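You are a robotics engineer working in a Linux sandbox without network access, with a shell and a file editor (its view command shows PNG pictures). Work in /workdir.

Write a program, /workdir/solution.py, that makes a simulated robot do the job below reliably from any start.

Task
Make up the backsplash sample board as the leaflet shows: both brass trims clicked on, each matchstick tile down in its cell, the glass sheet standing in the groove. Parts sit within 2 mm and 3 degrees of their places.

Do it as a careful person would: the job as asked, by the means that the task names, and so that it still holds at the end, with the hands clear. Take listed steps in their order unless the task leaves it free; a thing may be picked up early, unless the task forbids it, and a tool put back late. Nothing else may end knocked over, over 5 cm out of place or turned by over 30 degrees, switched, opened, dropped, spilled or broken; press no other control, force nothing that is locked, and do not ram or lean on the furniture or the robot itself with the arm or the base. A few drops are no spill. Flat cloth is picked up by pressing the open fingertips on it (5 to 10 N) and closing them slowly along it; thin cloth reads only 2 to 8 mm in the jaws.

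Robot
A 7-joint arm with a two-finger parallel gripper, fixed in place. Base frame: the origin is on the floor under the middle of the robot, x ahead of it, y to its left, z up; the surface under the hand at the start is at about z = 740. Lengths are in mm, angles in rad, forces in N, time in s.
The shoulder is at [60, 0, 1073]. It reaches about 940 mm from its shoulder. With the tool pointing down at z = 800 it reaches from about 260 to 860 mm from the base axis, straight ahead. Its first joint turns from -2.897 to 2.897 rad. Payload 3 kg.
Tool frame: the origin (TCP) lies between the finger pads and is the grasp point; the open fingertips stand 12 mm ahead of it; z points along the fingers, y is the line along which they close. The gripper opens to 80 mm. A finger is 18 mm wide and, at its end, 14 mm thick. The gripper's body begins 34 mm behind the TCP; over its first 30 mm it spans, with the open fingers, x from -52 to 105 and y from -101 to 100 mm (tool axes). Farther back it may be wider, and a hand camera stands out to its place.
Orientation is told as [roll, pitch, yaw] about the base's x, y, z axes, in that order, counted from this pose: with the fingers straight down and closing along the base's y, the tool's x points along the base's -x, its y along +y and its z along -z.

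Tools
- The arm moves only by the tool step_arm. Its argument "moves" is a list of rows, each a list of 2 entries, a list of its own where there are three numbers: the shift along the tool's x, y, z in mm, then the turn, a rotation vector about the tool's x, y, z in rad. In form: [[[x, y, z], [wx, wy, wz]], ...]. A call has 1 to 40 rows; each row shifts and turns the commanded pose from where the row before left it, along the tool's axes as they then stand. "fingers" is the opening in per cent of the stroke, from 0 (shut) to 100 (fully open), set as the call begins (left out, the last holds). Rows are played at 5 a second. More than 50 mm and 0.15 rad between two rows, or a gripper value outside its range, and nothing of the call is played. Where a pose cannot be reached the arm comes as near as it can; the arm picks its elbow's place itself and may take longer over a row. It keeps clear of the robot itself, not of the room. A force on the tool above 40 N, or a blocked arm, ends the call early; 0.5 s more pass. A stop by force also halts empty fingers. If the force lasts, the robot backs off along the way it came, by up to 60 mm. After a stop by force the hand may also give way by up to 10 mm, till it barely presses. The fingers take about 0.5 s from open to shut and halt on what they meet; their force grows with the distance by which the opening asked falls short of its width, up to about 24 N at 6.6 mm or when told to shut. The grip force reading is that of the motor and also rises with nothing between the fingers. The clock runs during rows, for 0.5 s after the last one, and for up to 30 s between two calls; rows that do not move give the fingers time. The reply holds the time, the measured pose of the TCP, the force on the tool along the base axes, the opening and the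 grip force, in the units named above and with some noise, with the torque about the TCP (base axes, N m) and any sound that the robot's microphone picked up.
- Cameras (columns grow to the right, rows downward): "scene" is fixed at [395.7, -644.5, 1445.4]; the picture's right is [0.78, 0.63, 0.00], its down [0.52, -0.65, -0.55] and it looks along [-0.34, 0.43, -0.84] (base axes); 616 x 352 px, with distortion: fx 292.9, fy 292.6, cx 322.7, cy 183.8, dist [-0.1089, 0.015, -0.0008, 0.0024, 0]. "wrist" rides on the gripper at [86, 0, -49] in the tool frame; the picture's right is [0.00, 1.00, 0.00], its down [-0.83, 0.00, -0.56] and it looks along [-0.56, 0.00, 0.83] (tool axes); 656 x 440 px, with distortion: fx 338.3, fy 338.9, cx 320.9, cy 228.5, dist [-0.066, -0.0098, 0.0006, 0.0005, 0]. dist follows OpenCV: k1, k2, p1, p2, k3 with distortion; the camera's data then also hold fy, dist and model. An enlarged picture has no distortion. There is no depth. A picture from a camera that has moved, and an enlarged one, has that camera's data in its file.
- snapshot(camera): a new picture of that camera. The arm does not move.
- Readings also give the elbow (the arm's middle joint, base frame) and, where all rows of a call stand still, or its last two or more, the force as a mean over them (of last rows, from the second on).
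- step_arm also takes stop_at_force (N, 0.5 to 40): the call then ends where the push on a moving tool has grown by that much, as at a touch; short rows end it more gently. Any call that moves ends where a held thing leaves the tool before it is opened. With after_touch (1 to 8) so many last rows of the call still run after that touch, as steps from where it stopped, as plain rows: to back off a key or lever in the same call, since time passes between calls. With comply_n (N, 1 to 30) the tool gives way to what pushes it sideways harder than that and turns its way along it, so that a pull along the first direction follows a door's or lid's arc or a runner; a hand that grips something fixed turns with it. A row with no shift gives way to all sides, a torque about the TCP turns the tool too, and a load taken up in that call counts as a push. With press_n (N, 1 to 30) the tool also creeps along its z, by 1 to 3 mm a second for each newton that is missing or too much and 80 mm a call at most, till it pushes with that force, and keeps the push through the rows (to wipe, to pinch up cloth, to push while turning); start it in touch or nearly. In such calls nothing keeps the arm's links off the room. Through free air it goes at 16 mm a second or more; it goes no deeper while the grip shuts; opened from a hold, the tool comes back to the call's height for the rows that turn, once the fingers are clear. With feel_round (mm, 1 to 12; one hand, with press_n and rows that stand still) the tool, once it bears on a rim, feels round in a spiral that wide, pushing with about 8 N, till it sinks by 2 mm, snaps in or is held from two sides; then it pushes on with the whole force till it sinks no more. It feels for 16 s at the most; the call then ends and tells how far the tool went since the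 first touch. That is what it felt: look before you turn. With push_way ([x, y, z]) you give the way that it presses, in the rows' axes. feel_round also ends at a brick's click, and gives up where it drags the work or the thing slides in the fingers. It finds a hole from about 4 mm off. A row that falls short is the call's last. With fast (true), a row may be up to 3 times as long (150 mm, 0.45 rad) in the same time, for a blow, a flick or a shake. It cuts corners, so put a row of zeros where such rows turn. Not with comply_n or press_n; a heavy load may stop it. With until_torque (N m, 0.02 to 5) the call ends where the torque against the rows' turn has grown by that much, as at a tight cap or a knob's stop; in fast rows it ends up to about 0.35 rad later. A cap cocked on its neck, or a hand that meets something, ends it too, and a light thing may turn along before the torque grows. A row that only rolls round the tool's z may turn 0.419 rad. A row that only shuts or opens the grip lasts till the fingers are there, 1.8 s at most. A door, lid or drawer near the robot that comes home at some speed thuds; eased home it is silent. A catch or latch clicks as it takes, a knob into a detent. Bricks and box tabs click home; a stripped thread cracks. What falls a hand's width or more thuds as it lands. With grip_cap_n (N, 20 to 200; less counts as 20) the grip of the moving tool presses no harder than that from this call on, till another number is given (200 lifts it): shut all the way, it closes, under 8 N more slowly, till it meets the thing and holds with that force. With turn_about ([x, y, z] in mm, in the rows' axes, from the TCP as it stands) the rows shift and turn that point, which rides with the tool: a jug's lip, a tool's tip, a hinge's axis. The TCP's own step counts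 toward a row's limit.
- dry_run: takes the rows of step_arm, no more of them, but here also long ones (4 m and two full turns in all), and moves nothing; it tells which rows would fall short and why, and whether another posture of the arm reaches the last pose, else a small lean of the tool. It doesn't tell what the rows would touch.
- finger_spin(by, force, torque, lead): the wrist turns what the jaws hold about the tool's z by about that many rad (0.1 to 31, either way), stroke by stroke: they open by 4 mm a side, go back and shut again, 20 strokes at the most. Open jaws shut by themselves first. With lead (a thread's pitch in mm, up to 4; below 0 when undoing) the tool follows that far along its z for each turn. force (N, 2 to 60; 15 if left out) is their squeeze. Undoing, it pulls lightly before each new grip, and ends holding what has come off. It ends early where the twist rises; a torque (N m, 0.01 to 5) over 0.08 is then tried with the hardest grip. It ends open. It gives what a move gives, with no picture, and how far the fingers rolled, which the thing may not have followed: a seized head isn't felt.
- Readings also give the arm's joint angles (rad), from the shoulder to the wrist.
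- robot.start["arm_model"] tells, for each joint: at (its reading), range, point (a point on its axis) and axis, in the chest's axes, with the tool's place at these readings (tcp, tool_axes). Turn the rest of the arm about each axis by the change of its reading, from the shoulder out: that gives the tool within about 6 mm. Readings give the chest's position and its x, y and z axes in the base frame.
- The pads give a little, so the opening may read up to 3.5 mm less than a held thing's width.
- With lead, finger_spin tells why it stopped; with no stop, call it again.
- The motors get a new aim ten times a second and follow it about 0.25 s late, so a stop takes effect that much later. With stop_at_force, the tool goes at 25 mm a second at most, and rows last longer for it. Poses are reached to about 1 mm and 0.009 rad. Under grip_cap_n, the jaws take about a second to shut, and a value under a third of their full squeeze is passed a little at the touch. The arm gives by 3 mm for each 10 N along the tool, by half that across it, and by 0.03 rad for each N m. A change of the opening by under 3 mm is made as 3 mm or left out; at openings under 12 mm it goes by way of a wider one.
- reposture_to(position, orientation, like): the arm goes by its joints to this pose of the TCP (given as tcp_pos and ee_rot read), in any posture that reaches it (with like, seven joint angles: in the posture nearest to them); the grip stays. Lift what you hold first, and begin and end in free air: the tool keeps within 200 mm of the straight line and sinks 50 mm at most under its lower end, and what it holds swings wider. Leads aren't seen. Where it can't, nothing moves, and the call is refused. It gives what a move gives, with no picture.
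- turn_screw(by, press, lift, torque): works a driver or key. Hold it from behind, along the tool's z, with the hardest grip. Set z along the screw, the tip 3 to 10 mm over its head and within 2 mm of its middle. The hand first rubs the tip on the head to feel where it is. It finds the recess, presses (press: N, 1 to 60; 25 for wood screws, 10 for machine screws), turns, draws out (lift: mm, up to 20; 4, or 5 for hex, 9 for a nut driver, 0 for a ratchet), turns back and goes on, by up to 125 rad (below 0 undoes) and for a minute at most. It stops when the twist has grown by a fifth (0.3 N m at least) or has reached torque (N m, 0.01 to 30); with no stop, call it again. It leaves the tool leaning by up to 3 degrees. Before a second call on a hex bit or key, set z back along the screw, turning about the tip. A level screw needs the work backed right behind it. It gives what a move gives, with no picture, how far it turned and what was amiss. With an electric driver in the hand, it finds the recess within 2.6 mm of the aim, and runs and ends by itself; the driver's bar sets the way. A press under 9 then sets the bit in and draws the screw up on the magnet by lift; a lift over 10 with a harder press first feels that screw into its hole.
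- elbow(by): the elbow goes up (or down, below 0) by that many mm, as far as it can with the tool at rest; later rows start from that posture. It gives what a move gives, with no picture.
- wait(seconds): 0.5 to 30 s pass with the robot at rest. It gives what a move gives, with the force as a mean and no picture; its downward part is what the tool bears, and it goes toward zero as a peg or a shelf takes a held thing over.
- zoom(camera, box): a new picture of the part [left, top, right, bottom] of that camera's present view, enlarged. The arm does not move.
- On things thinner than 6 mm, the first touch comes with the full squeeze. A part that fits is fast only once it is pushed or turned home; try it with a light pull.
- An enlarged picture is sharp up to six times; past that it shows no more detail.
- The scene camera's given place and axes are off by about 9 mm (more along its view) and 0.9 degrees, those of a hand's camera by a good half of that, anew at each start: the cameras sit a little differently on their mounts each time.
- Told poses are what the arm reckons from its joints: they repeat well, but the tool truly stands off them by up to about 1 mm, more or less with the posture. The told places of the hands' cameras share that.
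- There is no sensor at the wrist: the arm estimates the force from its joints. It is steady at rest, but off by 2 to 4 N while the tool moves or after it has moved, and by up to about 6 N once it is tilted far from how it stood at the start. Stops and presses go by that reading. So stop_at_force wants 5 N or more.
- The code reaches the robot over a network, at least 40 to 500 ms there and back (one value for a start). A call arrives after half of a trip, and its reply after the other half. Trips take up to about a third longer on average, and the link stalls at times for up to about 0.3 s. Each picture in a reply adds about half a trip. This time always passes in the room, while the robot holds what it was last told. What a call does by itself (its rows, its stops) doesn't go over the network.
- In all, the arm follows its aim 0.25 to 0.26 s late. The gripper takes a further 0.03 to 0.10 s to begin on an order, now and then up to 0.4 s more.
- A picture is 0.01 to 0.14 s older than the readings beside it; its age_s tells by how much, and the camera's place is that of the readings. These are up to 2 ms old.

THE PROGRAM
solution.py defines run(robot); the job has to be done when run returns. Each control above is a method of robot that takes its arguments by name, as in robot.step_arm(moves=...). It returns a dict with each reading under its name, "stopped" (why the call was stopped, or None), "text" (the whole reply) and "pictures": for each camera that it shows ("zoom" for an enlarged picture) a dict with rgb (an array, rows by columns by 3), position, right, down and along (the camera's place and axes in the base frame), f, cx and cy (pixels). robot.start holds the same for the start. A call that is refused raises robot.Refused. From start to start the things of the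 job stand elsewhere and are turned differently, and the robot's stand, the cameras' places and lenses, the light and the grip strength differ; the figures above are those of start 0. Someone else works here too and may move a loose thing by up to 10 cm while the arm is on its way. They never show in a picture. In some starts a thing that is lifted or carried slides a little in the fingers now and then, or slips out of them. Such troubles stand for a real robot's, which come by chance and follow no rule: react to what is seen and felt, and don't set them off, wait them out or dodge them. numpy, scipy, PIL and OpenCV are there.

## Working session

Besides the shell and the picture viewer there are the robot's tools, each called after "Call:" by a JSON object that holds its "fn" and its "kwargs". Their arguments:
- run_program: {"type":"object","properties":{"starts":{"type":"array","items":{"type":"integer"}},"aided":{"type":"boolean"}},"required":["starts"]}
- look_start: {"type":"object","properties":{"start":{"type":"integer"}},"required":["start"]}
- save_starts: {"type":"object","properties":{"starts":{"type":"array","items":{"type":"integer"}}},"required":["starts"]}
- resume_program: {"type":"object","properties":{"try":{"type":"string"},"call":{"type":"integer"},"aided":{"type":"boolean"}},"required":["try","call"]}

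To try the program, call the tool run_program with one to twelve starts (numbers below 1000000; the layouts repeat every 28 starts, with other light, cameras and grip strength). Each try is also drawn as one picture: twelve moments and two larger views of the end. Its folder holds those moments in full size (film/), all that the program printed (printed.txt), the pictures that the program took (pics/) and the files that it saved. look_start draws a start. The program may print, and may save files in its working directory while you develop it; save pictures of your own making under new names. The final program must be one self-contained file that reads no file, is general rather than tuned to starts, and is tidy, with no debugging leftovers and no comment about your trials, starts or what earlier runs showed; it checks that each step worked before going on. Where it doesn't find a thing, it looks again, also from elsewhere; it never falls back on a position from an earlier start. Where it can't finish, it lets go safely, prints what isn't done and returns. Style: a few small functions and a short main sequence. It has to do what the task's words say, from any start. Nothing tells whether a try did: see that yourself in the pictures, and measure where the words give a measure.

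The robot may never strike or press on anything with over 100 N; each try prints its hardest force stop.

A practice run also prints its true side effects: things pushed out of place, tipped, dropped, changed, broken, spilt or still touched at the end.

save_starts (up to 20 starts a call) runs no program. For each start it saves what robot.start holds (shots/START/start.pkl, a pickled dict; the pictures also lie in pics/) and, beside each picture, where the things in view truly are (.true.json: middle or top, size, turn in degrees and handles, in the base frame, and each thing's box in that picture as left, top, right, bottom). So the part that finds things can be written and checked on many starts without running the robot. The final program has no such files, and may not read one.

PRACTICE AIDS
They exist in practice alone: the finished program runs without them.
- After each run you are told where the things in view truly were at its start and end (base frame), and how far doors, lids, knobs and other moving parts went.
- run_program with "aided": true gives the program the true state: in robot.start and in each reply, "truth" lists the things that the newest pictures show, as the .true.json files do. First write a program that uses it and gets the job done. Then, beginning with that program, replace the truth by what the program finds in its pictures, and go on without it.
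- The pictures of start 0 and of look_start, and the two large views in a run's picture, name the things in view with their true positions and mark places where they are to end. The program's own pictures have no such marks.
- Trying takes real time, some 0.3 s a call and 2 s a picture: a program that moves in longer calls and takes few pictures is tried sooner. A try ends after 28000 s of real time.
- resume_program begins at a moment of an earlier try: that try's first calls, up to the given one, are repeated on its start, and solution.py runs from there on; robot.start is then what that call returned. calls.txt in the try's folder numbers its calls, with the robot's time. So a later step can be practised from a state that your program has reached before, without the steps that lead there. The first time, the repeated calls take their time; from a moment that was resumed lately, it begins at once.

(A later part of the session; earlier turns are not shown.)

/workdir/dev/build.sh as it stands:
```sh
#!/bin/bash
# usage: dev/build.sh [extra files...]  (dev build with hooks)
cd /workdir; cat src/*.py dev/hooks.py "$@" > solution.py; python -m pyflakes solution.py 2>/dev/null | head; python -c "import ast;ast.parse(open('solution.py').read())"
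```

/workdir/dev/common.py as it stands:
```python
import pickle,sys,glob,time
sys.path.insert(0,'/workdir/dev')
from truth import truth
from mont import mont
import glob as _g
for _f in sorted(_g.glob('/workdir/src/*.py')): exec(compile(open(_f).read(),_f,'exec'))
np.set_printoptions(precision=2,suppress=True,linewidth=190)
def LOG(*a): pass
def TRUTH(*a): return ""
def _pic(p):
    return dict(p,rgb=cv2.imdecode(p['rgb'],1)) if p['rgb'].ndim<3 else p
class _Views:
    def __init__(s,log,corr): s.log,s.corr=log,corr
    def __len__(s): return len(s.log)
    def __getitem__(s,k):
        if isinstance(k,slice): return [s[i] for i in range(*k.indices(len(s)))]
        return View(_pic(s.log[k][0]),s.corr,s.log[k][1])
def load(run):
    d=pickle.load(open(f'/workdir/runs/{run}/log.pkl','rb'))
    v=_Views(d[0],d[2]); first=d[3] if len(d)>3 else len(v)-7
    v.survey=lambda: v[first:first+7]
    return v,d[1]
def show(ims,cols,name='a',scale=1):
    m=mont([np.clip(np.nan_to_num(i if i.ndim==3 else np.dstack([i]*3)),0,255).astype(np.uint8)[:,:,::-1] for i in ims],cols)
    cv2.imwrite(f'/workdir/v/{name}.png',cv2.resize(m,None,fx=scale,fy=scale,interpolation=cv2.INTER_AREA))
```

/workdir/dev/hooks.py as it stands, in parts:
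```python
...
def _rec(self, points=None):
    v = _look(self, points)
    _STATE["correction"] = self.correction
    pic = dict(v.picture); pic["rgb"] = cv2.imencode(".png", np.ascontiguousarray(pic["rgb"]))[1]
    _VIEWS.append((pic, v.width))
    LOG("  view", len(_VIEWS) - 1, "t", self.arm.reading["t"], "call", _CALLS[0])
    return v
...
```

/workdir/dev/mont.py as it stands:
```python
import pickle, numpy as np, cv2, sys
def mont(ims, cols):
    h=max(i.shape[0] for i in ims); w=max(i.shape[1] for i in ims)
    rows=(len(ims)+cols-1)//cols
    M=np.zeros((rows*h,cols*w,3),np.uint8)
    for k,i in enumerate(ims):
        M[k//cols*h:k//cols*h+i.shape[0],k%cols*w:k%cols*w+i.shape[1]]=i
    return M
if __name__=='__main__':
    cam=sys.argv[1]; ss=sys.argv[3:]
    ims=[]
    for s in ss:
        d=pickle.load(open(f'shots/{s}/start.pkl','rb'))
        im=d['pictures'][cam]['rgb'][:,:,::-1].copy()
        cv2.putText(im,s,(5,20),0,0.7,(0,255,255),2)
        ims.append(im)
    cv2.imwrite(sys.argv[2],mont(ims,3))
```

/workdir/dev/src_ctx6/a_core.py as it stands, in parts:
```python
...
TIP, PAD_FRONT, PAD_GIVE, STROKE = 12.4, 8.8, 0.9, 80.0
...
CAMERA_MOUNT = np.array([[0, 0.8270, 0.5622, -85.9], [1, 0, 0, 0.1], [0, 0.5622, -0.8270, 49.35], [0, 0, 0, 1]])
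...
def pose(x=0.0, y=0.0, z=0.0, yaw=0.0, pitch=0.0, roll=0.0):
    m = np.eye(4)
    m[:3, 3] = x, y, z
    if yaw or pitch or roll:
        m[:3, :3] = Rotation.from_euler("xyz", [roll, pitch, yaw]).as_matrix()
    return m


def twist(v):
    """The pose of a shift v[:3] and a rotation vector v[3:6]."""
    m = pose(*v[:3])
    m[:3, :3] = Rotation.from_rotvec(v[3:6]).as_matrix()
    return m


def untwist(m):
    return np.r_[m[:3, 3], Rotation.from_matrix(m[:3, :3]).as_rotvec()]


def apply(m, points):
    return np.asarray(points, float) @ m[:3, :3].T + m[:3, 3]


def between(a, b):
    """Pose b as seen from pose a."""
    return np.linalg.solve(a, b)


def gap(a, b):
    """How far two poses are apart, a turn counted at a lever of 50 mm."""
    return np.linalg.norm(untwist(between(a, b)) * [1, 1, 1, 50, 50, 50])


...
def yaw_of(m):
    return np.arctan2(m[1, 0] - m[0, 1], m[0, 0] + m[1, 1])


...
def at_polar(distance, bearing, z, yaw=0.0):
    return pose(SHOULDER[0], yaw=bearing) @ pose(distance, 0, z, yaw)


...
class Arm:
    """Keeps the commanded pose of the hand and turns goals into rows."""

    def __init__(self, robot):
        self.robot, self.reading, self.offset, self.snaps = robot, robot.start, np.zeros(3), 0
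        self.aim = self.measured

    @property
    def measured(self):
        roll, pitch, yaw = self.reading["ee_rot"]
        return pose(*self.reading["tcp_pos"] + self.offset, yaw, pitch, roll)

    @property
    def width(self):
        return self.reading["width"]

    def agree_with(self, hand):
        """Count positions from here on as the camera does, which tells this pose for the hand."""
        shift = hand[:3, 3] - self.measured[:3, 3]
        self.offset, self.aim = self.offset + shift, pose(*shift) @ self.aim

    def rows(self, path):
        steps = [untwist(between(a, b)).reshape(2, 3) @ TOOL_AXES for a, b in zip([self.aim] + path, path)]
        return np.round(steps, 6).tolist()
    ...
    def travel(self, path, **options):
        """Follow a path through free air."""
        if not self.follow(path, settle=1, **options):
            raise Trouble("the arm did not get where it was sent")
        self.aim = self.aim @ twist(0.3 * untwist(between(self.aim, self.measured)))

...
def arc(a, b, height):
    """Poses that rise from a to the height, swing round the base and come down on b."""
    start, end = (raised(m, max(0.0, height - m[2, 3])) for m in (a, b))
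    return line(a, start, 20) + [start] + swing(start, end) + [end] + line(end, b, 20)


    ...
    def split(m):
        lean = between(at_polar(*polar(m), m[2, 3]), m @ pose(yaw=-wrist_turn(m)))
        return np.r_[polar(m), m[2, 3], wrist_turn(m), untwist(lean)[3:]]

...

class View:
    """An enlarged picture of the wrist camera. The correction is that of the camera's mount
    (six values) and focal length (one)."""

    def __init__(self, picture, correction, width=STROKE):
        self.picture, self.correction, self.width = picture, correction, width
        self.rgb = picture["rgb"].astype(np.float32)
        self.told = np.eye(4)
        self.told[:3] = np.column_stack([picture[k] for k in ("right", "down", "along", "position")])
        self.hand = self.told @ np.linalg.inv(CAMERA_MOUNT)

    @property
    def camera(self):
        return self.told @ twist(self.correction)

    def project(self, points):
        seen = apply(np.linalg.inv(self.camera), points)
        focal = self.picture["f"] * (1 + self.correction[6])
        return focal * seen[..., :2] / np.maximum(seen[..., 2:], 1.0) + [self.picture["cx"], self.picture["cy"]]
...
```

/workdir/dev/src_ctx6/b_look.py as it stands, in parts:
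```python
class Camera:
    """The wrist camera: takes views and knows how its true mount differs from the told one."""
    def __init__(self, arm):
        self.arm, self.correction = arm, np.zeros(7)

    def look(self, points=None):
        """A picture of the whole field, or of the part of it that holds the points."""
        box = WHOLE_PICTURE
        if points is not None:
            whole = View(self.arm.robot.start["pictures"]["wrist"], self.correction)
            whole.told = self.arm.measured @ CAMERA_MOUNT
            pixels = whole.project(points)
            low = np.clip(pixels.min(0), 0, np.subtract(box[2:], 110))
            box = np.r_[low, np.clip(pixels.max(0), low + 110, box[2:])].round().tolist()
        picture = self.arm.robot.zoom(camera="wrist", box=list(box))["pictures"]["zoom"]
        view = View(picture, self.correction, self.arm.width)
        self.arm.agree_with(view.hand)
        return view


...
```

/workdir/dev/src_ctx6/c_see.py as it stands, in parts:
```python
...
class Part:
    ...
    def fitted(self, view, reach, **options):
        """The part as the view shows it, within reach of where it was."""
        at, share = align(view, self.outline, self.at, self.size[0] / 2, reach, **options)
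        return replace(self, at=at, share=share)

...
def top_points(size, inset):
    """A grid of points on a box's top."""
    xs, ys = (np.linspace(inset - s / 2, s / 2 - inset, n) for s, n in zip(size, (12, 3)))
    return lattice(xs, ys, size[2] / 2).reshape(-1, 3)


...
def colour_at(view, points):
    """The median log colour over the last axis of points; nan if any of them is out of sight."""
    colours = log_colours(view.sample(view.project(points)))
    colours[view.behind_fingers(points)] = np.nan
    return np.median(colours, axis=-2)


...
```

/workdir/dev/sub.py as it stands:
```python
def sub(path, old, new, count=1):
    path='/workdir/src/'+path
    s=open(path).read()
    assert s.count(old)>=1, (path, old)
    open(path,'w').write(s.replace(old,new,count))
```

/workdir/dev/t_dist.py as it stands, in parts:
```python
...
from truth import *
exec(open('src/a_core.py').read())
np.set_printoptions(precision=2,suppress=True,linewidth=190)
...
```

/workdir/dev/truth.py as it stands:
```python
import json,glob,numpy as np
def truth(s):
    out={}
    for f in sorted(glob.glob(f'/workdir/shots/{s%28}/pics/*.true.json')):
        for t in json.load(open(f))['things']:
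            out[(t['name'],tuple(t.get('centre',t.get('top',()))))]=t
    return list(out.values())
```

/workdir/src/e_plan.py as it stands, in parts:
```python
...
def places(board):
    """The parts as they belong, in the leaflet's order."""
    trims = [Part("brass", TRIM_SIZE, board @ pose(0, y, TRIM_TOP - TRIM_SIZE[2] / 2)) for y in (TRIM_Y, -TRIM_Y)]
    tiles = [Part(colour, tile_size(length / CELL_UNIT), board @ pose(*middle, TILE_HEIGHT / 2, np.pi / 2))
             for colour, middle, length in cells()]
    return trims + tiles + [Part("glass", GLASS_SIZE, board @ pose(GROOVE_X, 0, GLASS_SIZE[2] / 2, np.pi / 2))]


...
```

View /workdir/v/a.png

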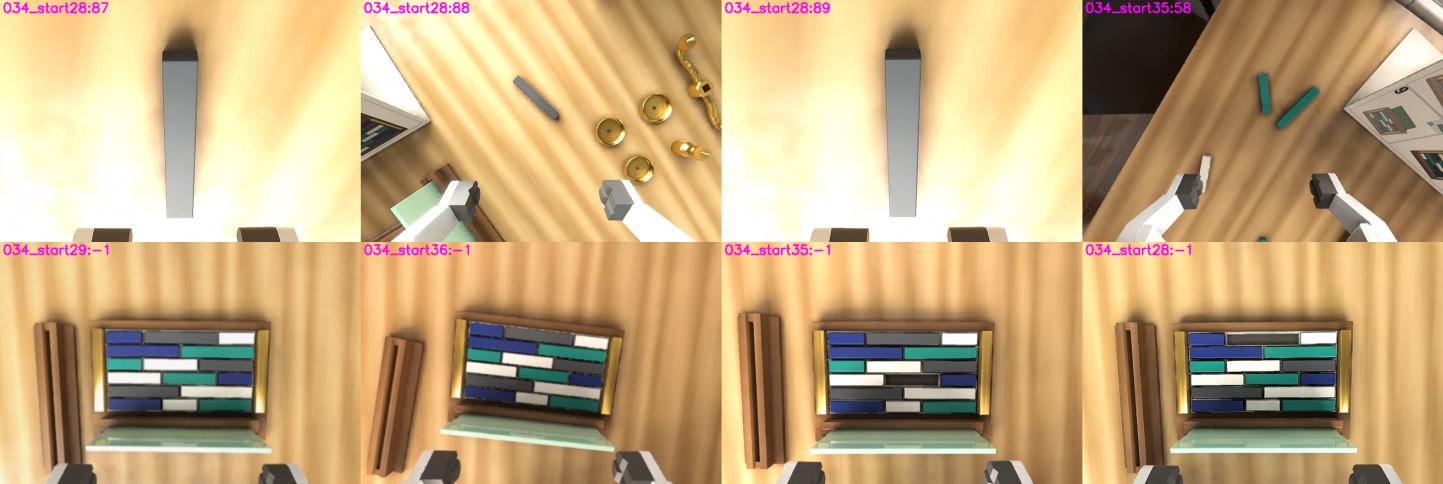

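Call:
{"fn": "save_starts", "kwargs": {"starts": [35,43,30,37]}}

```text
shots/35: start.pkl, pics/000_scene.true.json, pics/000_wrist.true.json
shots/43: start.pkl, pics/000_scene.true.json, pics/000_wrist.true.json
shots/30: start.pkl, pics/000_scene.true.json, pics/000_wrist.true.json
shots/37: start.pkl, pics/000_scene.true.json, pics/000_wrist.true.json
```

```bash
cd /workdir && cat > dev/t_mount.py <<'EOF'
exec(open('/workdir/dev/common.py').read())
import os,re
for s in sorted(int(x) for x in os.listdir('/workdir/shots')):
    st=pickle.load(open(f'/workdir/shots/{s}/start.pkl','rb')); p=st['pictures']['wrist']
    told=np.eye(4); told[:3]=np.column_stack([p[k] for k in ("right","down","along","position")])
    r,pi,y=st['ee_rot']; hand=pose(*st['tcp_pos'],y,pi,r)
    m=between(hand,told); d=between(hand,told@np.linalg.inv(CAMERA_MOUNT))
    runs=sorted(glob.glob(f'/workdir/runs/0[123]*_start{s}/log.txt')); h=[]
    for f in runs[::-1]:
        h=[float(x) for x in re.findall(r'^pressed (\S+)',open(f).read(),re.M)]
        if len(h)>10: break
    print(s,m[:3,3],untwist(d)*[1,1,1,1000,1000,1000],'model tcp',np.array(st['arm_model']['tcp'])+st['chest position']-st['tcp_pos'] if 'chest position' in st else '', 'press',np.round(np.median(h),2) if h else None)
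EOF
python dev/t_mount.py
```

```text
0 [-85.3   -0.12  49.4 ] [ 0.62 -0.03  0.09  0.27 -0.5   2.11] model tcp [0.1 0.2 0. ] press 0.21
1 [-86.7   -0.13  49.57] [-0.81 -0.24  0.2   1.44  0.31 -1.  ] model tcp [0.  0.  0.1] press 0.5
2 [-85.9  -0.9  49.3] [-0.06 -0.82 -0.16  0.84  1.22  1.58] model tcp [ 0.  -0.1 -0.1] press 0.23
3 [-87.    0.1  49.2] [-1.1   0.17 -0.16  1.31  0.06  1.28] model tcp [-0.2 -0.2  0.1] press 6.46
4 [-86.4  -0.5  49.2] [-0.47 -0.42 -0.1  -0.55 -0.58  2.26] model tcp [ 0.1 -0.1 -0.1] press -0.2
5 [-86.5  -0.7  49.4] [-0.58 -0.82  0.08 -0.53 -0.36  0.1 ] model tcp [0.  0.  0.2] press -0.21
6 [-86.   -0.9  49.5] [-0.02 -0.8   0.26  3.11 -1.39  0.58] model tcp [0.  0.2 0. ] press 3.19
7 [-85.8   1.   49.5] [ 0.09  0.77  0.12 -0.28  0.28 -1.39] model tcp [ 0.2 -0.2  0.1] press 4.28
8 [-86.5  -0.9  49.3] [-0.58 -0.82 -0.02  0.41 -0.36  1.88] model tcp [ 0.  -0.2 -0.1] press 0.08
9 [-85.5   -0.2   49.37] [ 0.34 -0.42 -0.08 -1.46  1.14 -0.6 ] model tcp [ 0.1 -0.2  0.1] press 0.52
10 [-85.9  -0.9  49.3] [ 0.   -1.12 -0.04 -0.27 -0.14 -1.33] model tcp [0.1 0.2 0.1] press 0.02
11 [-85.6   0.9  49.3] [ 0.25  0.84 -0.16  0.24  1.28  0.3 ] model tcp [ 0.2  0.1 -0.3] press 0.05
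12 [-85.2  -0.6  49.6] [ 0.79 -0.58  0.39  0.81 -1.66  0.91] model tcp [-0.2 -0.1  0. ] press 0.12
13 [-85.6    0.17  49.2 ] [ 0.39 -0.09  0.   -0.23 -1.8  -1.71] model tcp [-0.2 -0.1 -0.1] press -0.18
14 [-85.4   -0.03  49.4 ] [ 0.5  -0.31  0.05  0.3  -0.   -2.24] model tcp [0.1 0.  0.1] press -0.48
15 [-85.3   0.6  49. ] [ 0.56  0.58 -0.41  1.05  0.72  0.31] model tcp [ 0.4  0.1 -0. ] press -0.24
16 [-86.6   -0.27  49.27] [-0.69 -0.36 -0.04  1.01 -0.36 -0.49] model tcp [-0.2 -0.1 -0.1] press 5.38
17 [-85.9  -1.1  49.8] [-0.03 -1.19  0.41 -0.83  0.47  0.59] model tcp [-0.1 -0.1  0. ] press -0.36
18 [-86.6   0.6  49.5] [-0.63  0.49  0.27  0.53 -1.44 -0.43] model tcp [0.1 0.  0. ] press 0.08
19 [-86.6  -0.7  49.3] [-0.64 -0.87  0.07  0.62 -1.36 -1.22] model tcp [0.  0.  0.1] press -0.07
20 [-86.7   -0.87  49.3 ] [-0.7  -0.94  0.13  0.19 -2.08  0.35] model tcp [0.1 0.  0.1] press 11.7
21 [-86.7   0.4  49.4] [-0.81  0.12  0.01  0.21  0.42 -2.29] model tcp [-0.1  0.2  0.3] press -0.09
22 [-85.5  -0.7  49.4] [ 0.39 -0.73  0.02 -0.08  0.28  0.8 ] model tcp [ 0.1  0.  -0.1] press -0.04
23 [-86.3   -0.92  49.3 ] [-0.41 -0.99 -0.07 -1.64  0.22  1.27] model tcp [ 0.2  0.1 -0.2] press -0.06
24 [-86.4    0.33  49.3 ] [-0.47  0.34  0.01  1.85 -0.75  0.23] model tcp [ 0.1 -0.2  0.1] press -0.3
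25 [-86.7    0.37  49.27] [-0.86  0.32 -0.19  0.38  1.28  0.3 ] model tcp [0.  0.3 0. ] press 0.76
26 [-86.75  -0.33  49.61] [-0.99 -0.32  0.   -0.13  3.02  1.38] model tcp [-0.1  0.  -0.1] press -0.87
27 [-85.3    0.37  49.3 ] [ 0.65  0.11  0.04 -0.5  -1.08 -1.61] model tcp [-0.1  0.   0.2] press -0.17
28 [-86.1    1.09  49.2 ] [-0.19  1.   -0.14 -0.87 -0.14  0.6 ] model tcp [-0.1  0.1 -0.1] press -0.16
29 [-86.3  -0.9  49.6] [-0.43 -0.88  0.2   0.49  0.58  1.03] model tcp [ 0.2 -0.3  0.1] press -0.2
30 [-88.2   0.   48.5] [-2.24 -0.01 -0.74  1.63 -1.22  0.07] model tcp [-0.1  0.1 -0.2] press -1.14
35 [-82.8   0.7  45.5] [ 3.11  0.5  -3.83 -0.11 -0.22 -1.08] model tcp [-0.1 -0.1  0. ] press -3.84
37 [-85.4    0.3   49.23] [ 0.49  0.03 -0.13 -0.77  0.16 -1.59] model tcp [ 0.   0.1 -0.2] press -0.89
43 [-85.15   0.05  49.56] [ 0.83 -0.22  0.33 -0.41 -1.42 -1.69] model tcp [0.1 0.2 0.2] press 1.05
```

```bash
cd /workdir && cat > dev/exp11.py <<'EOF'

def _exp(robot):
    arm=Arm(robot); out=[]
    def note(r):
        p=r['pictures'].get('wrist') or r['pictures']['zoom']
        told=np.eye(4); told[:3]=np.column_stack([p[k] for k in ("right","down","along","position")])
        ro,pi,y=r['ee_rot']; out.append((pose(*r['tcp_pos'],y,pi,ro),told,r['joint angles']))
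    note(robot.start)
    for d,b,z,yaw,pitch in [(400,0,300,0,0),(400,0,300,1.57,0),(400,0,300,3.1,0),(400,0,300,-1.5,0),(600,0,300,0,0),(600,0,300,1.57,0),(600,0,300,3.1,0),(600,0,300,3.1,0.5),(600,0,300,0,0.5),(500,0.7,300,0,0),(500,0.7,300,3.1,0),(500,-0.7,300,0,0),(500,-0.7,300,3.1,0),(450,0,200,0,0),(450,0,450,0,0)]:
        arm.travel(arc(arm.aim,at_polar(d,b,740+z,yaw)@pose(pitch=pitch),0))
        note(robot.zoom(camera='wrist',box=[0,0,120,120]))
    pickle.dump(out,open('mount.pkl','wb'))
_run=_exp
EOF
dev/build.sh dev/exp11.py; ls runs/034_start35/calls.txt; head -3 runs/034_start35/calls.txt
```

```text
runs/034_start35/calls.txt
1 4.4 s step_arm
2 4.6 s zoom
3 7.6 s step_arm
```

Call:
{"fn": "resume_program", "kwargs": {"try": "034_start35", "call": 1}}

```text
start 35: the program crashed; ended at 4 s after 0 calls; force stops 0; side effects: none; picture: runs/036_start35/film.png
truly, at the start (base frame, mm): medium matchstick tile middle [753.0, 431.0, 745.0], turned -139.0 degrees; short matchstick tile middle [384.0, -201.0, 745.0], turned -107.0 degrees; medium matchstick tile middle [673.0, 201.0, 745.0], turned -76.0 degrees; long matchstick tile middle [317.0, -191.0, 745.0], turned -107.0 degrees; long matchstick tile middle [564.0, 189.0, 745.0], turned 158.0 degrees; short matchstick tile middle [447.0, 167.0, 745.0], turned 158.0 degrees; medium matchstick tile middle [387.0, -287.0, 745.0], turned -169.0 degrees; medium matchstick tile middle [334.0, -356.0, 745.0], turned 60.0 degrees; medium matchstick tile middle [351.0, 344.0, 745.0], turned -95.0 degrees; medium matchstick tile middle [556.0, 446.0, 745.0], turned -159.0 degrees; short matchstick tile middle [482.0, 257.0, 745.0], turned 34.0 degrees; long matchstick tile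 middle [765.0, 364.0, 745.0], turned 168.0 degrees; long matchstick tile middle [723.0, -413.0, 745.0], turned 2.0 degrees; short matchstick tile middle [737.0, -194.0, 745.0], turned -120.0 degrees; long matchstick tile middle [596.0, -303.0, 745.0], turned 34.0 degrees; short matchstick tile middle [633.0, -387.0, 745.0], turned -62.0 degrees
truly, at the end (base frame, mm): medium matchstick tile middle [753.0, 431.0, 745.0], turned -139.0 degrees; short matchstick tile middle [384.0, -201.0, 745.0], turned -107.0 degrees; medium matchstick tile middle [673.0, 201.0, 745.0], turned -76.0 degrees; long matchstick tile middle [317.0, -191.0, 745.0], turned -107.0 degrees; long matchstick tile middle [564.0, 189.0, 745.0], turned 158.0 degrees; short matchstick tile middle [447.0, 167.0, 745.0], turned 158.0 degrees; medium matchstick tile middle [387.0, -287.0, 745.0], turned -169.0 degrees; medium matchstick tile middle [334.0, -356.0, 745.0], turned 60.0 degrees; medium matchstick tile middle [351.0, 344.0, 745.0], turned -95.0 degrees; medium matchstick tile middle [556.0, 446.0, 745.0], turned -159.0 degrees; short matchstick tile middle [482.0, 257.0, 745.0], turned 34.0 degrees; long matchstick tile middle [765.0, 364.0, 745.0], turned 168.0 degrees; long matchstick tile middle [723.0, -413.0, 745.0], turned 2.0 degrees; short matchstick tile middle [737.0, -194.0, 745.0], turned -120.0 degrees; long matchstick tile middle [596.0, -303.0, 745.0], turned 34.0 degrees; short matchstick tile middle [633.0, -387.0, 745.0], turned -62.0 degrees
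Traceback (most recent call last):
  File "solution.py", line 1560, in run
    _run(_Counted(robot))
    ~~~~^^^^^^^^^^^^^^^^^
  File "solution.py", line 1572, in _exp
    note(robot.start)
    ~~~~^^^^^^^^^^^^^
  File "solution.py", line 1569, in note
    p=r['pictures'].get('wrist') or r['pictures']['zoom']
                                    ~~~~~~~~~~~~~^^^^^^^^
KeyError: 'zoom'
```

```bash
cd /workdir && sed -i '/note(robot.start)/d' dev/exp11.py && dev/build.sh dev/exp11.py
```

```text
(no output)
```

Call:
{"fn": "resume_program", "kwargs": {"try": "034_start35", "call": 1}}

```text
start 35: the program crashed; ended at 7 s after 2 calls; force stops 0; side effects: none; picture: runs/037_start35/film.png
truly, at the start (base frame, mm): medium matchstick tile middle [753.0, 431.0, 745.0], turned -139.0 degrees; short matchstick tile middle [384.0, -201.0, 745.0], turned -107.0 degrees; medium matchstick tile middle [673.0, 201.0, 745.0], turned -76.0 degrees; long matchstick tile middle [317.0, -191.0, 745.0], turned -107.0 degrees; long matchstick tile middle [564.0, 189.0, 745.0], turned 158.0 degrees; short matchstick tile middle [447.0, 167.0, 745.0], turned 158.0 degrees; medium matchstick tile middle [387.0, -287.0, 745.0], turned -169.0 degrees; medium matchstick tile middle [334.0, -356.0, 745.0], turned 60.0 degrees; medium matchstick tile middle [351.0, 344.0, 745.0], turned -95.0 degrees; medium matchstick tile middle [556.0, 446.0, 745.0], turned -159.0 degrees; short matchstick tile middle [482.0, 257.0, 745.0], turned 34.0 degrees; long matchstick tile middle [765.0, 364.0, 745.0], turned 168.0 degrees; long matchstick tile middle [723.0, -413.0, 745.0], turned 2.0 degrees; short matchstick tile middle [737.0, -194.0, 745.0], turned -120.0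 degrees; long matchstick tile middle [596.0, -303.0, 745.0], turned 34.0 degrees; short matchstick tile middle [633.0, -387.0, 745.0], turned -62.0 degrees
truly, at the end (base frame, mm): medium matchstick tile middle [753.0, 431.0, 745.0], turned -139.0 degrees; short matchstick tile middle [384.0, -201.0, 745.0], turned -107.0 degrees; medium matchstick tile middle [673.0, 201.0, 745.0], turned -76.0 degrees; long matchstick tile middle [317.0, -191.0, 745.0], turned -107.0 degrees; long matchstick tile middle [564.0, 189.0, 745.0], turned 158.0 degrees; short matchstick tile middle [447.0, 167.0, 745.0], turned 158.0 degrees; medium matchstick tile middle [387.0, -287.0, 745.0], turned -169.0 degrees; medium matchstick tile middle [334.0, -356.0, 745.0], turned 60.0 degrees; medium matchstick tile middle [351.0, 344.0, 745.0], turned -95.0 degrees; medium matchstick tile middle [556.0, 446.0, 745.0], turned -159.0 degrees; short matchstick tile middle [482.0, 257.0, 745.0], turned 34.0 degrees; long matchstick tile middle [765.0, 364.0, 745.0], turned 168.0 degrees; long matchstick tile middle [723.0, -413.0, 745.0], turned 2.0 degrees; short matchstick tile middle [737.0, -194.0, 745.0], turned -120.0 degrees; long matchstick tile middle [596.0, -303.0, 745.0], turned 34.0 degrees; short matchstick tile middle [633.0, -387.0, 745.0], turned -62.0 degrees
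Traceback (most recent call last):
  File "solution.py", line 1560, in run
    _run(_Counted(robot))
    ~~~~^^^^^^^^^^^^^^^^^
  File "solution.py", line 1574, in _exp
    note(robot.zoom(camera='wrist',box=[0,0,120,120]))
    ~~~~^^^^^^^^^^^^^^^^^^^^^^^^^^^^^^^^^^^^^^^^^^^^^^
  File "solution.py", line 1571, in note
    ro,pi,y=r['ee_rot']; out.append((pose(*r['tcp_pos'],y,pi,ro),told,r['joint angles']))
            ~^^^^^^^^^^
KeyError: 'ee_rot'
```

```bash
cd /workdir && cat > dev/t_mount2.py <<'EOF'
exec(open('/workdir/dev/common.py').read())
out=pickle.load(open(sorted(glob.glob('/workdir/runs/*/mount.pkl'))[-1],'rb'))
for hand,told,q in out:
    h=told@np.linalg.inv(CAMERA_MOUNT); d=between(hand,h)
    print(hand[:3,3].round(),round(yaw_of(hand),2),'tool',d[:3,3],untwist(d)[3:]*1000,'base',h[:3,3]-hand[:3,3])
EOF
python dev/t_mount2.py
```

```text
Traceback (most recent call last):
  File "/workdir/dev/t_mount2.py", line 2, in <module>
    out=pickle.load(open(sorted(glob.glob('/workdir/runs/*/mount.pkl'))[-1],'rb'))
                         ~~~~~~~~~~~~~~~~~~~~~~~~~~~~~~~~~~~~~~~~~~~~~~^^^^
IndexError: list index out of range
```

```bash
cd /workdir && sed -i "s/ro,pi,y=r\['ee_rot'\]/r=arm.reading; ro,pi,y=r['ee_rot']/" dev/exp11.py && dev/build.sh dev/exp11.py
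```

```text
(no output)
```

Call:
{"fn": "resume_program", "kwargs": {"try": "034_start35", "call": 1}}

```text
start 35: the program ran to its end; ended at 90 s after 32 calls; force stops 0; side effects: none; picture: runs/038_start35/film.png
truly, at the start (base frame, mm): medium matchstick tile middle [753.0, 431.0, 745.0], turned -139.0 degrees; short matchstick tile middle [384.0, -201.0, 745.0], turned -107.0 degrees; medium matchstick tile middle [673.0, 201.0, 745.0], turned -76.0 degrees; long matchstick tile middle [317.0, -191.0, 745.0], turned -107.0 degrees; long matchstick tile middle [564.0, 189.0, 745.0], turned 158.0 degrees; short matchstick tile middle [447.0, 167.0, 745.0], turned 158.0 degrees; medium matchstick tile middle [387.0, -287.0, 745.0], turned -169.0 degrees; medium matchstick tile middle [334.0, -356.0, 745.0], turned 60.0 degrees; medium matchstick tile middle [351.0, 344.0, 745.0], turned -95.0 degrees; medium matchstick tile middle [556.0, 446.0, 745.0], turned -159.0 degrees; short matchstick tile middle [482.0, 257.0, 745.0], turned 34.0 degrees; long matchstick tile middle [765.0, 364.0, 745.0], turned 168.0 degrees; long matchstick tile middle [723.0, -413.0, 745.0], turned 2.0 degrees; short matchstick tile middle [737.0, -194.0, 745.0], turned -120.0 degrees; long matchstick tile middle [596.0, -303.0, 745.0], turned 34.0 degrees; short matchstick tile middle [633.0, -387.0, 745.0], turned -62.0 degrees
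truly, at the end (base frame, mm): medium matchstick tile middle [753.0, 431.0, 745.0], turned -139.0 degrees; short matchstick tile middle [384.0, -201.0, 745.0], turned -107.0 degrees; medium matchstick tile middle [673.0, 201.0, 745.0], turned -76.0 degrees; long matchstick tile middle [317.0, -191.0, 745.0], turned -107.0 degrees; long matchstick tile middle [564.0, 189.0, 745.0], turned 158.0 degrees; short matchstick tile middle [447.0, 167.0, 745.0], turned 158.0 degrees; medium matchstick tile middle [387.0, -287.0, 745.0], turned -169.0 degrees; medium matchstick tile middle [334.0, -356.0, 745.0], turned 60.0 degrees; medium matchstick tile middle [351.0, 344.0, 745.0], turned -95.0 degrees; medium matchstick tile middle [556.0, 446.0, 745.0], turned -159.0 degrees; short matchstick tile middle [482.0, 257.0, 745.0], turned 34.0 degrees; long matchstick tile middle [765.0, 364.0, 745.0], turned 168.0 degrees; long matchstick tile middle [723.0, -413.0, 745.0], turned 2.0 degrees; short matchstick tile middle [737.0, -194.0, 745.0], turned -120.0 degrees; long matchstick tile middle [596.0, -303.0, 745.0], turned 34.0 degrees; short matchstick tile middle [633.0, -387.0, 745.0], turned -62.0 degrees
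```

```bash
cd /workdir && python dev/t_mount2.py
```

```text
[ 461.   -0. 1040.] -0.0 tool [ 2.81  0.83 -3.74] [ 0.7  -0.55 -1.7 ] base [ 2.82  0.83 -3.73]
[ 461.   -0. 1040.] 1.57 tool [ 3.46 -0.43 -3.86] [-1.62 -0.52 -0.73] base [ 0.45  3.47 -3.85]
[ 461.   -0. 1040.] 3.1 tool [ 2.29 -0.79 -4.16] [-0.6   0.82 -1.39] base [-2.27  0.89 -4.15]
[ 461.   -0. 1040.] -1.5 tool [ 1.89  0.45 -3.81] [ 1.28 -0.92 -0.46] base [ 0.58 -1.83 -3.81]
[ 660.    0. 1040.] 0.0 tool [ 3.02  0.44 -4.02] [-1.21 -1.92 -0.63] base [ 3.    0.43 -4.03]
[ 661.   -0. 1040.] 1.57 tool [ 3.27 -0.57 -3.73] [ 0.17 -1.44 -0.42] base [ 0.58  3.27 -3.73]
[ 660.   -0. 1040.] 3.1 tool [ 2.43 -0.94 -3.9 ] [ 0.92 -0.99 -0.21] base [-2.37  1.05 -3.91]
[ 660.   -0. 1040.] 3.1 tool [ 2.01 -0.7  -4.21] [ 0.89 -0.32 -0.78] base [ 0.26  0.69 -4.66]
[ 661.   -0. 1041.] -0.0 tool [ 2.78  0.58 -3.73] [-0.18 -0.62 -0.  ] base [ 0.66  0.59 -4.6 ]
[ 442.  322. 1040.] 0.7 tool [ 3.4  -0.01 -3.87] [ 0.09 -1.63 -0.81] base [ 2.61  2.18 -3.88]
[ 442.  322. 1040.] -2.48 tool [ 1.87 -0.67 -3.97] [-0.37  1.73 -0.32] base [-1.9  -0.63 -3.96]
[ 442. -322. 1041.] -0.7 tool [ 2.68  0.77 -3.97] [-0.3  -1.24 -1.77] base [ 2.54 -1.12 -3.98]
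[ 442. -322. 1041.] 2.4 tool [ 2.52 -0.96 -4.08] [-1.59  1.12 -1.01] base [-1.23  2.4  -4.08]
[510.   0. 940.] 0.0 tool [ 3.05  0.37 -4.14] [ 0.13 -0.92 -1.18] base [ 3.05  0.38 -4.14]
[ 510.   -0. 1189.] 0.0 tool [ 3.16  0.81 -4.03] [ 0.69 -0.95 -1.07] base [ 3.15  0.82 -4.03]
```

Call:
{"fn": "save_starts", "kwargs": {"starts": [101,257,1033,2718,5005,9871,12346,31417,47110,65537,88888,123457,222223,314160,424243,555556,678901,777778,864200,999983]}}

```text
shots/101: start.pkl, pics/000_scene.true.json, pics/000_wrist.true.json
shots/257: start.pkl, pics/000_scene.true.json, pics/000_wrist.true.json
shots/1033: start.pkl, pics/000_scene.true.json, pics/000_wrist.true.json
shots/2718: start.pkl, pics/000_scene.true.json, pics/000_wrist.true.json
shots/5005: start.pkl, pics/000_scene.true.json, pics/000_wrist.true.json
shots/9871: start.pkl, pics/000_scene.true.json, pics/000_wrist.true.json
shots/12346: start.pkl, pics/000_scene.true.json, pics/000_wrist.true.json
shots/31417: start.pkl, pics/000_scene.true.json, pics/000_wrist.true.json
shots/47110: start.pkl, pics/000_scene.true.json, pics/000_wrist.true.json
shots/65537: start.pkl, pics/000_scene.true.json, pics/000_wrist.true.json
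shots/88888: start.pkl, pics/000_scene.true.json, pics/000_wrist.true.json
shots/123457: start.pkl, pics/000_scene.true.json, pics/000_wrist.true.json
shots/222223: start.pkl, pics/000_scene.true.json, pics/000_wrist.true.json
shots/314160: start.pkl, pics/000_scene.true.json, pics/000_wrist.true.json
shots/424243: start.pkl, pics/000_scene.true.json, pics/000_wrist.true.json
shots/555556: start.pkl, pics/000_scene.true.json, pics/000_wrist.true.json
shots/678901: start.pkl, pics/000_scene.true.json, pics/000_wrist.true.json
shots/777778: start.pkl, pics/000_scene.true.json, pics/000_wrist.true.json
shots/864200: start.pkl, pics/000_scene.true.json, pics/000_wrist.true.json
shots/999983: start.pkl, pics/000_scene.true.json, pics/000_wrist.true.json
```

```bash
cd /workdir && cat > dev/t_mount.py <<'EOF'
exec(open('/workdir/dev/common.py').read())
import os,re,json
for s in sorted(int(x) for x in os.listdir('/workdir/shots')):
    if s<100: continue
    st=pickle.load(open(f'/workdir/shots/{s}/start.pkl','rb')); p=st['pictures']['wrist']
    told=np.eye(4); told[:3]=np.column_stack([p[k] for k in ("right","down","along","position")])
    r,pi,y=st['ee_rot']; hand=pose(*st['tcp_pos'],y,pi,r); d=between(hand,told@np.linalg.inv(CAMERA_MOUNT))
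    T=json.load(open(f'/workdir/shots/{s}/pics/000_scene.true.json')); T=T['things'] if isinstance(T,dict) else T
    print(s,s%28,np.round(untwist(d)*[1,1,1,1000,1000,1000],1),'chest',st['chest position'],np.round(st['tcp_pos']),'f',round(p['f']),round(p['cx']),round(p['cy']),p['rgb'].shape[:2],'z',{t['centre'][2] for t in T if 'centre' in t}, 'mean',p['rgb'].mean((0,1)).round())
EOF
python dev/t_mount.py
```

```text
101 17 [-0.1 -0.8 -0.1  0.7  0.7 -2. ] chest [0.1, 0.2, 1072.9] [329. 429. 996.] f 338 321 228 (440, 656) z {745.0} mean [146. 122.  85.]
257 5 [ 0.3 -1.2  0.1 -1.  -0.6 -0.2] chest [0.0, -0.1, 1073.0] [ 448. -187. 1000.] f 338 321 228 (440, 656) z {745.0} mean [171. 150. 113.]
1033 25 [-0.5  0.6 -0.1 -0.3 -0.1  0.6] chest [0.0, 0.0, 1073.1] [ 410. -259. 1038.] f 338 321 228 (440, 656) z {745.0} mean [132. 114.  91.]
2718 2 [-0.9 -0.6  0.4  0.  -1.4  0.2] chest [-0.1, -0.0, 1072.8] [ 524.  179. 1045.] f 338 321 228 (440, 656) z {745.0} mean [170. 147. 115.]
5005 21 [-0.7 -1.1  0.3 -0.4 -0.1 -1.6] chest [0.0, -0.1, 1072.8] [  13.  532. 1010.] f 338 321 228 (440, 656) z {745.0} mean [143. 112.  79.]
9871 15 [-0.1  0.8  0.2  1.5 -0.4 -0.2] chest [-0.0, -0.0, 1073.0] [ 404.  368. 1050.] f 338 321 228 (440, 656) z {745.0} mean [173. 146. 105.]
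12346 26 [-0.3 -1.   0.  -1.5  0.1 -1.3] chest [-0.1, 0.0, 1072.9] [ 314. -410. 1045.] f 338 321 228 (440, 656) z {745.0} mean [182. 154. 116.]
31417 1 [-0.7  0.3 -0.  -1.   0.8  1.3] chest [-0.1, -0.2, 1073.1] [ 450. -138. 1049.] f 338 321 228 (440, 656) z {745.0} mean [130. 106.  79.]
47110 14 [ 0.1 -0.2 -0.2  1.4  1.7  0.8] chest [-0.0, -0.0, 1072.8] [ 397.  260. 1049.] f 338 321 228 (440, 656) z {745.0, 793.0} mean [163. 138. 102.]
65537 17 [-1.  -0.2  0.1  0.3  0.9  0.3] chest [-0.0, 0.1, 1072.9] [  92.  428. 1022.] f 338 321 228 (440, 656) z {745.0} mean [145. 117.  85.]
88888 16 [ 0.8  0.3  0.1  2.9 -0.6  0.9] chest [0.0, -0.0, 1072.9] [ 487. -148. 1030.] f 338 321 228 (440, 656) z {745.0} mean [165. 150. 123.]
123457 5 [-0.6 -0.1 -0.  -0.1 -1.2 -0.1] chest [0.2, 0.0, 1073.1] [ 448.   36. 1006.] f 338 321 228 (440, 656) z {745.0} mean [153. 130.  99.]
222223 15 [ 0.5 -0.7  0.2 -1.3 -0.5 -0. ] chest [0.0, 0.1, 1072.9] [ 385.  281. 1057.] f 338 321 228 (440, 656) z {745.0} mean [132. 114.  89.]
314160 0 [ 0.5 -0.5 -0.   0.2 -0.4  0.8] chest [-0.1, 0.1, 1073.0] [ 367.  306. 1023.] f 338 321 228 (440, 656) z {745.0} mean [168. 146. 111.]
424243 15 [-0.5  0.4 -0.2 -1.1 -0.6  0.8] chest [0.1, 0.0, 1073.1] [415. 275. 996.] f 338 321 228 (440, 656) z {745.0} mean [169. 138. 102.]
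555556 8 [ 0.1 -0.9  0.1 -0.1 -1.1 -1.1] chest [0.1, 0.0, 1073.1] [ 421. -158. 1062.] f 338 321 228 (440, 656) z {745.0} mean [195. 158. 112.]
678901 13 [-0.8  0.6  0.3 -0.5 -0.1 -1.1] chest [0.0, 0.0, 1073.1] [ 420.   47. 1074.] f 338 321 228 (440, 656) z {745.0} mean [144. 120.  89.]
777778 22 [ 1.  -0.3 -0.   0.4 -0.6 -0.4] chest [-0.0, -0.1, 1073.0] [ 479.  -81. 1001.] f 338 321 228 (440, 656) z {745.0} mean [186. 162. 127.]
864200 8 [ 0.   0.6  0.3  0.9 -0.9 -1.9] chest [0.3, 0.1, 1073.1] [ 331.  451. 1065.] f 338 321 228 (440, 656) z {745.0} mean [126. 108.  80.]
999983 19 [-0.7  0.6 -0.2  0.  -0.9 -0.2] chest [-0.0, -0.1, 1073.0] [ 308.  467. 1089.] f 338 321 228 (440, 656) z {745.0} mean [127. 106.  80.]
```

```bash
cd /workdir && python - <<'EOF'
exec(open('dev/sub.py').read())
# the told mount is learnt from the readings
sub('a_core.py','''    @property
    def measured(self):
        roll, pitch, yaw = self.reading["ee_rot"]
        return pose(*self.reading["tcp_pos"] + self.offset, yaw, pitch, roll)
''','''    @property
    def told(self):
        roll, pitch, yaw = self.reading["ee_rot"]
        return pose(*self.reading["tcp_pos"], yaw, pitch, roll)

    @property
    def measured(self):
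        return pose(*self.offset) @ self.told
''')
sub('a_core.py','''class View:
    """An enlarged picture of the wrist camera. The correction is that of the camera's mount
    (six values) and focal length (one)."""

    def __init__(self, picture, correction, width=STROKE):
        self.picture, self.correction, self.width = picture, correction, width
        self.rgb = picture["rgb"].astype(np.float32)
        self.told = np.eye(4)
        self.told[:3] = np.column_stack([picture[k] for k in ("right", "down", "along", "position")])
        self.hand = self.told @ np.linalg.inv(CAMERA_MOUNT)
''','''def told_place(picture):
    return np.vstack([np.column_stack([picture[k] for k in ("right", "down", "along", "position")]), [0, 0, 0, 1]])


class View:
    """An enlarged picture of the wrist camera. The correction is that of the camera's told mount
    (six values) and focal length (one)."""

    def __init__(self, picture, correction, width=STROKE, mount=CAMERA_MOUNT):
        self.picture, self.correction, self.width = picture, correction, width
        self.rgb, self.told = picture["rgb"].astype(np.float32), told_place(picture)
        self.hand = self.told @ np.linalg.inv(mount)
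''')
sub('b_look.py','''        self.arm, self.correction = arm, np.zeros(7)
''','''        self.arm, self.correction, self.mount, self.poses = arm, np.zeros(7), CAMERA_MOUNT, []

    def learn_mount(self, picture):
        """Work out the told mount from the told poses so far; those of the hand share a small level offset."""
        self.poses.append((self.arm.told, between(self.arm.told, told_place(picture))))
        hands, mounts = np.moveaxis(self.poses, 1, 0)
        terms = np.vstack([np.c_[np.eye(3), hand[:2, :3].T] for hand in hands] + [0.2 * np.eye(5)[3:]])
        place = np.linalg.lstsq(terms, np.r_[mounts[:, :3, 3].ravel(), 0, 0], rcond=None)[0][:3]
        self.mount = twist(np.r_[place, Rotation.from_matrix(mounts[:, :3, :3]).mean().as_rotvec()])
''')
sub('b_look.py','whole.told = self.arm.measured @ CAMERA_MOUNT','whole.told = self.arm.measured @ self.mount')
sub('b_look.py','''        view = View(picture, self.correction, self.arm.width)
''','''        self.learn_mount(picture)
        view = View(picture, self.correction, self.arm.width, self.mount)
''')
EOF
sed -i 's/_VIEWS.append((pic, v.width))/_VIEWS.append((pic, v.width, self.mount))/' dev/hooks.py
sed -i 's/return View(_pic(s.log\[k\]\[0\]),s.corr,s.log\[k\]\[1\])/return View(_pic(s.log[k][0]),s.corr,*s.log[k][1:])/' dev/common.py
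cat > dev/t_mount2.py <<'EOF'
exec(open('/workdir/dev/common.py').read())
out=pickle.load(open(sorted(glob.glob('/workdir/runs/*/mount.pkl'))[-1],'rb'))
class A: pass
c=Camera(A())
for hand,told,q in out[:9]:
    c.arm.told=hand; c.learn_mount(dict(zip(("right","down","along","position"),told[:3].T)))
    print(untwist(c.mount@np.linalg.inv(CAMERA_MOUNT))*[1,1,1,1e3,1e3,1e3])
EOF
python dev/t_mount2.py
cat > dev/t_glare.py <<'EOF'
exec(open('/workdir/dev/common.py').read())
import re
for run in sorted(glob.glob('/workdir/runs/03[34]_*')):
    run=run.split('/')[-1]; v,b=load(run); L=open(f'/workdir/runs/{run}/log.txt').read().split('\n'); out=[]; kind=''
    for i,l in enumerate(L):
        if l.startswith('====='): kind=l.split()[2]
        if l.startswith('hover'):
            im=v[int(L[i-1].split()[1])].rgb; f=(im[...,0]>245).mean()
            if f>0.15 and len(out)<8: out.append('%s%s:%s:%.2f/%.2f'%(L[i-1].split()[1],kind[:2],'NONE' if 'None' in l else 'ok',f,(im[...,2]>235).mean()))
    G=places(b); view=v[len(v)-1]; F=[g.fitted(view,0.0,windows=(2.0,1.2,0.7)) for g in G[:-1]]
    print(run[4:],' '.join(out),'| final',np.round(sorted(f.share for f in F)[:2],2),'gap',round(max(gap(f.at,g.at) for f,g in zip(F,G)),1), [round(F[k].share,2) for k in {'034_start28':[16],'034_start35':[8]}.get(run,[])])
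EOF
python dev/t_glare.py
```

```text
[ 2.81  0.83 -3.74  0.7  -0.55 -1.7 ]
[ 2.55 -0.11 -3.8  -0.46 -0.54 -1.21]
[ 2.58 -0.03 -3.91 -0.51 -0.08 -1.27]
[ 2.6   0.   -3.89 -0.06 -0.29 -1.07]
[ 2.62 -0.06 -3.91 -0.29 -0.62 -0.98]
[ 2.6  -0.08 -3.88 -0.21 -0.76 -0.89]
[ 2.62 -0.11 -3.88 -0.05 -0.79 -0.79]
[ 2.58 -0.08 -3.91  0.07 -0.73 -0.79]
[ 2.57 -0.09 -3.91  0.04 -0.72 -0.7 ]
start23 20br:ok:0.41/0.02 24te:ok:0.38/0.00 42gr:ok:0.77/0.03 46bl:ok:0.73/0.00 66te:ok:0.41/0.00 75bl:ok:0.56/0.01 79wh:ok:0.54/0.06 83gr:ok:0.25/0.00 | final [0.61 0.73] gap 2.0 []
start24 54wh:ok:0.28/0.06 78wh:ok:0.33/0.06 | final [0.64 0.66] gap 1.8 []
start25  | final [0.73 0.77] gap 2.4 []
start26 44bl:ok:0.15/0.00 61wh:ok:0.61/0.06 79wh:ok:0.51/0.06 | final [0.75 0.75] gap 2.5 []
start27 31bl:ok:0.16/0.00 35wh:NONE:0.41/0.06 37wh:ok:0.17/0.07 51te:ok:0.66/0.03 55wh:ok:0.55/0.06 68te:ok:0.68/0.00 81wh:ok:0.18/0.09 | final [0.82 0.84] gap 1.9 []
start32  | final [0.66 0.71] gap 1.7 []
start43  | final [0.55 0.77] gap 2.2 []
start45  | final [0.55 0.66] gap 1.7 []
start28 20br:ok:0.67/0.01 24te:ok:0.77/0.00 28wh:ok:0.27/0.07 36wh:ok:0.49/0.08 43gr:ok:0.31/0.00 52te:ok:0.51/0.00 60gr:ok:0.24/0.00 64wh:ok:0.50/0.06 | final [0.7  0.77] gap 1.8 [np.float64(0.89)]
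start29 27te:ok:0.63/0.00 48gr:ok:0.64/0.04 73te:ok:0.15/0.00 81bl:ok:0.56/0.00 85wh:ok:0.29/0.07 89gr:ok:0.48/0.00 93bl:ok:0.44/0.00 | final [0.52 0.61] gap 1.8 []
start30 19br:ok:0.42/0.00 53te:ok:0.18/0.00 72te:ok:0.22/0.00 81bl:ok:0.75/0.00 86wh:ok:0.19/0.04 90gr:ok:0.84/0.00 94bl:ok:0.81/0.00 | final [0.82 0.84] gap 1.3 []
start31  | final [0.75 0.75] gap 1.3 []
start33  | final [0.73 0.84] gap 1.6 []
start34  | final [0.7  0.82] gap 1.8 []
start35 109wh:ok:0.21/0.06 124bl:ok:0.52/0.00 129wh:ok:0.34/0.06 139gr:ok:0.64/0.00 144bl:ok:0.52/0.00 | final [0.7  0.82] gap 1.9 [np.float64(0.82)]
start36 29wh:ok:0.32/0.06 34bl:ok:0.19/0.00 38wh:ok:0.21/0.05 46bl:ok:0.50/0.00 50te:ok:0.33/0.00 54wh:ok:0.26/0.06 57wh:ok:0.20/0.05 79bl:ok:0.27/0.00 | final [0.55 0.61] gap 1.9 []
start37 78bl:ok:0.27/0.00 | final [0.57 0.62] gap 1.6 []
start38 40wh:NONE:0.16/0.06 42wh:NONE:0.18/0.07 | final [0.75 0.75] gap 1.7 []
start39 15br:ok:0.16/0.01 36wh:ok:0.45/0.05 40gr:ok:0.34/0.01 44bl:ok:0.67/0.00 48te:ok:0.73/0.00 61wh:ok:0.52/0.06 77bl:ok:0.47/0.00 87gr:ok:0.16/0.00 | final [0.66 0.75] gap 1.5 []
start44  | final [0.64 0.73] gap 2.1 []
```

```bash
cd /workdir && cat > dev/t_cell.py <<'EOF'
exec(open('/workdir/dev/common.py').read())
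import re,collections
D=collections.defaultdict(list)
for run in sorted(glob.glob('/workdir/runs/03[34]_*')):
    run=run.split('/')[-1]; v,b=load(run); L=open(f'/workdir/runs/{run}/log.txt').read().split('\n'); G=places(b)
    top=lambda view,g: colour_at(view,apply(g.at,top_points(g.size,4.0)))
    floor=np.nanmedian([top(w,g) for w in v[2:8] for g in G[2:-1]],axis=0); last={}
    for i,l in enumerate(L):
        if l.startswith('====='): k=int(l.split()[1])
        if l.startswith('laid'): last[k]=int(L[i-1].split()[1])
    for k,i in last.items():
        if k<2: continue
        w=v[i]; D[G[k].kind].append(top(w,G[k])-floor)
        for g in G[k+1:-1]:
            if np.linalg.norm((g.at-G[k].at)[:3,3])<45: D['empty'].append(top(w,g)-floor)
    w=v[len(v)-1]
    for k,g in enumerate(G[:-1]): D[('F empty' if k not in last else 'F '+g.kind)].append(top(w,g)-floor)
    D['floor'].append(floor)
for k,a in D.items():
    a=np.array(a); a=a[np.isfinite(a).all(1)]; n=np.linalg.norm(a*[1,2,2],axis=1)
    print(k,len(a),'min',a.min(0),'med',np.median(a,0),'max',a.max(0),'norm',np.percentile(n,[0,2,50,98,100]))
EOF
python dev/t_cell.py
```

```text
teal 79 min [-0.15  0.8   0.54] med [0.07 1.22 0.85] max [0.44 1.51 1.04] norm [1.95 2.01 2.98 3.56 3.67]
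empty 301 min [-0.4  -0.02 -0.01] med [-0.18  0.   -0.  ] max [0.92 0.07 0.02] norm [0.01 0.01 0.21 0.7  0.93]
white 100 min [ 0.77  0.03 -0.01] med [0.98 0.14 0.03] max [1.26 0.28 0.08] norm [0.78 0.86 1.04 1.29 1.3 ]
blue 80 min [-0.44  0.67 -0.05] med [-0.14  1.04 -0.02] max [0.27 1.28 0.02] norm [1.36 1.41 2.1  2.36 2.58]
grey 59 min [-0.25  0.19  0.03] med [0.07 0.22 0.03] max [0.3  0.24 0.04] norm [0.39 0.4  0.45 0.52 0.56]
F brass 40 min [ 0.01 -0.74  0.06] med [ 0.32 -0.7   0.07] max [ 0.63 -0.64  0.09] norm [1.36 1.39 1.45 1.49 1.5 ]
F teal 79 min [-0.6  1.   0.7] med [0.06 1.17 0.82] max [0.37 1.71 1.2 ] norm [2.45 2.49 2.87 3.48 4.18]
F white 100 min [0.45 0.06 0.01] med [0.96 0.12 0.03] max [1.19 0.26 0.07] norm [0.48 0.56 1.   1.22 1.25]
F blue 80 min [-0.65  0.75 -0.05] med [-0.15  1.02 -0.03] max [0.13 1.3  0.05] norm [1.53 1.54 2.05 2.45 2.64]
F grey 59 min [-0.34  0.18  0.03] med [-0.01  0.21  0.04] max [0.26 0.24 0.05] norm [0.36 0.39 0.45 0.53 0.56]
floor 20 min [ 4.18 -0.34 -0.06] med [ 4.46 -0.19 -0.03] max [ 4.68 -0.03  0.02] norm [4.21 4.23 4.48 4.68 4.69]
F empty 2 min [-0.5  -0.   -0.01] med [-0.34  0.   -0.  ] max [-0.18  0.01  0.  ] norm [0.18 0.18 0.34 0.5  0.5 ]
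```

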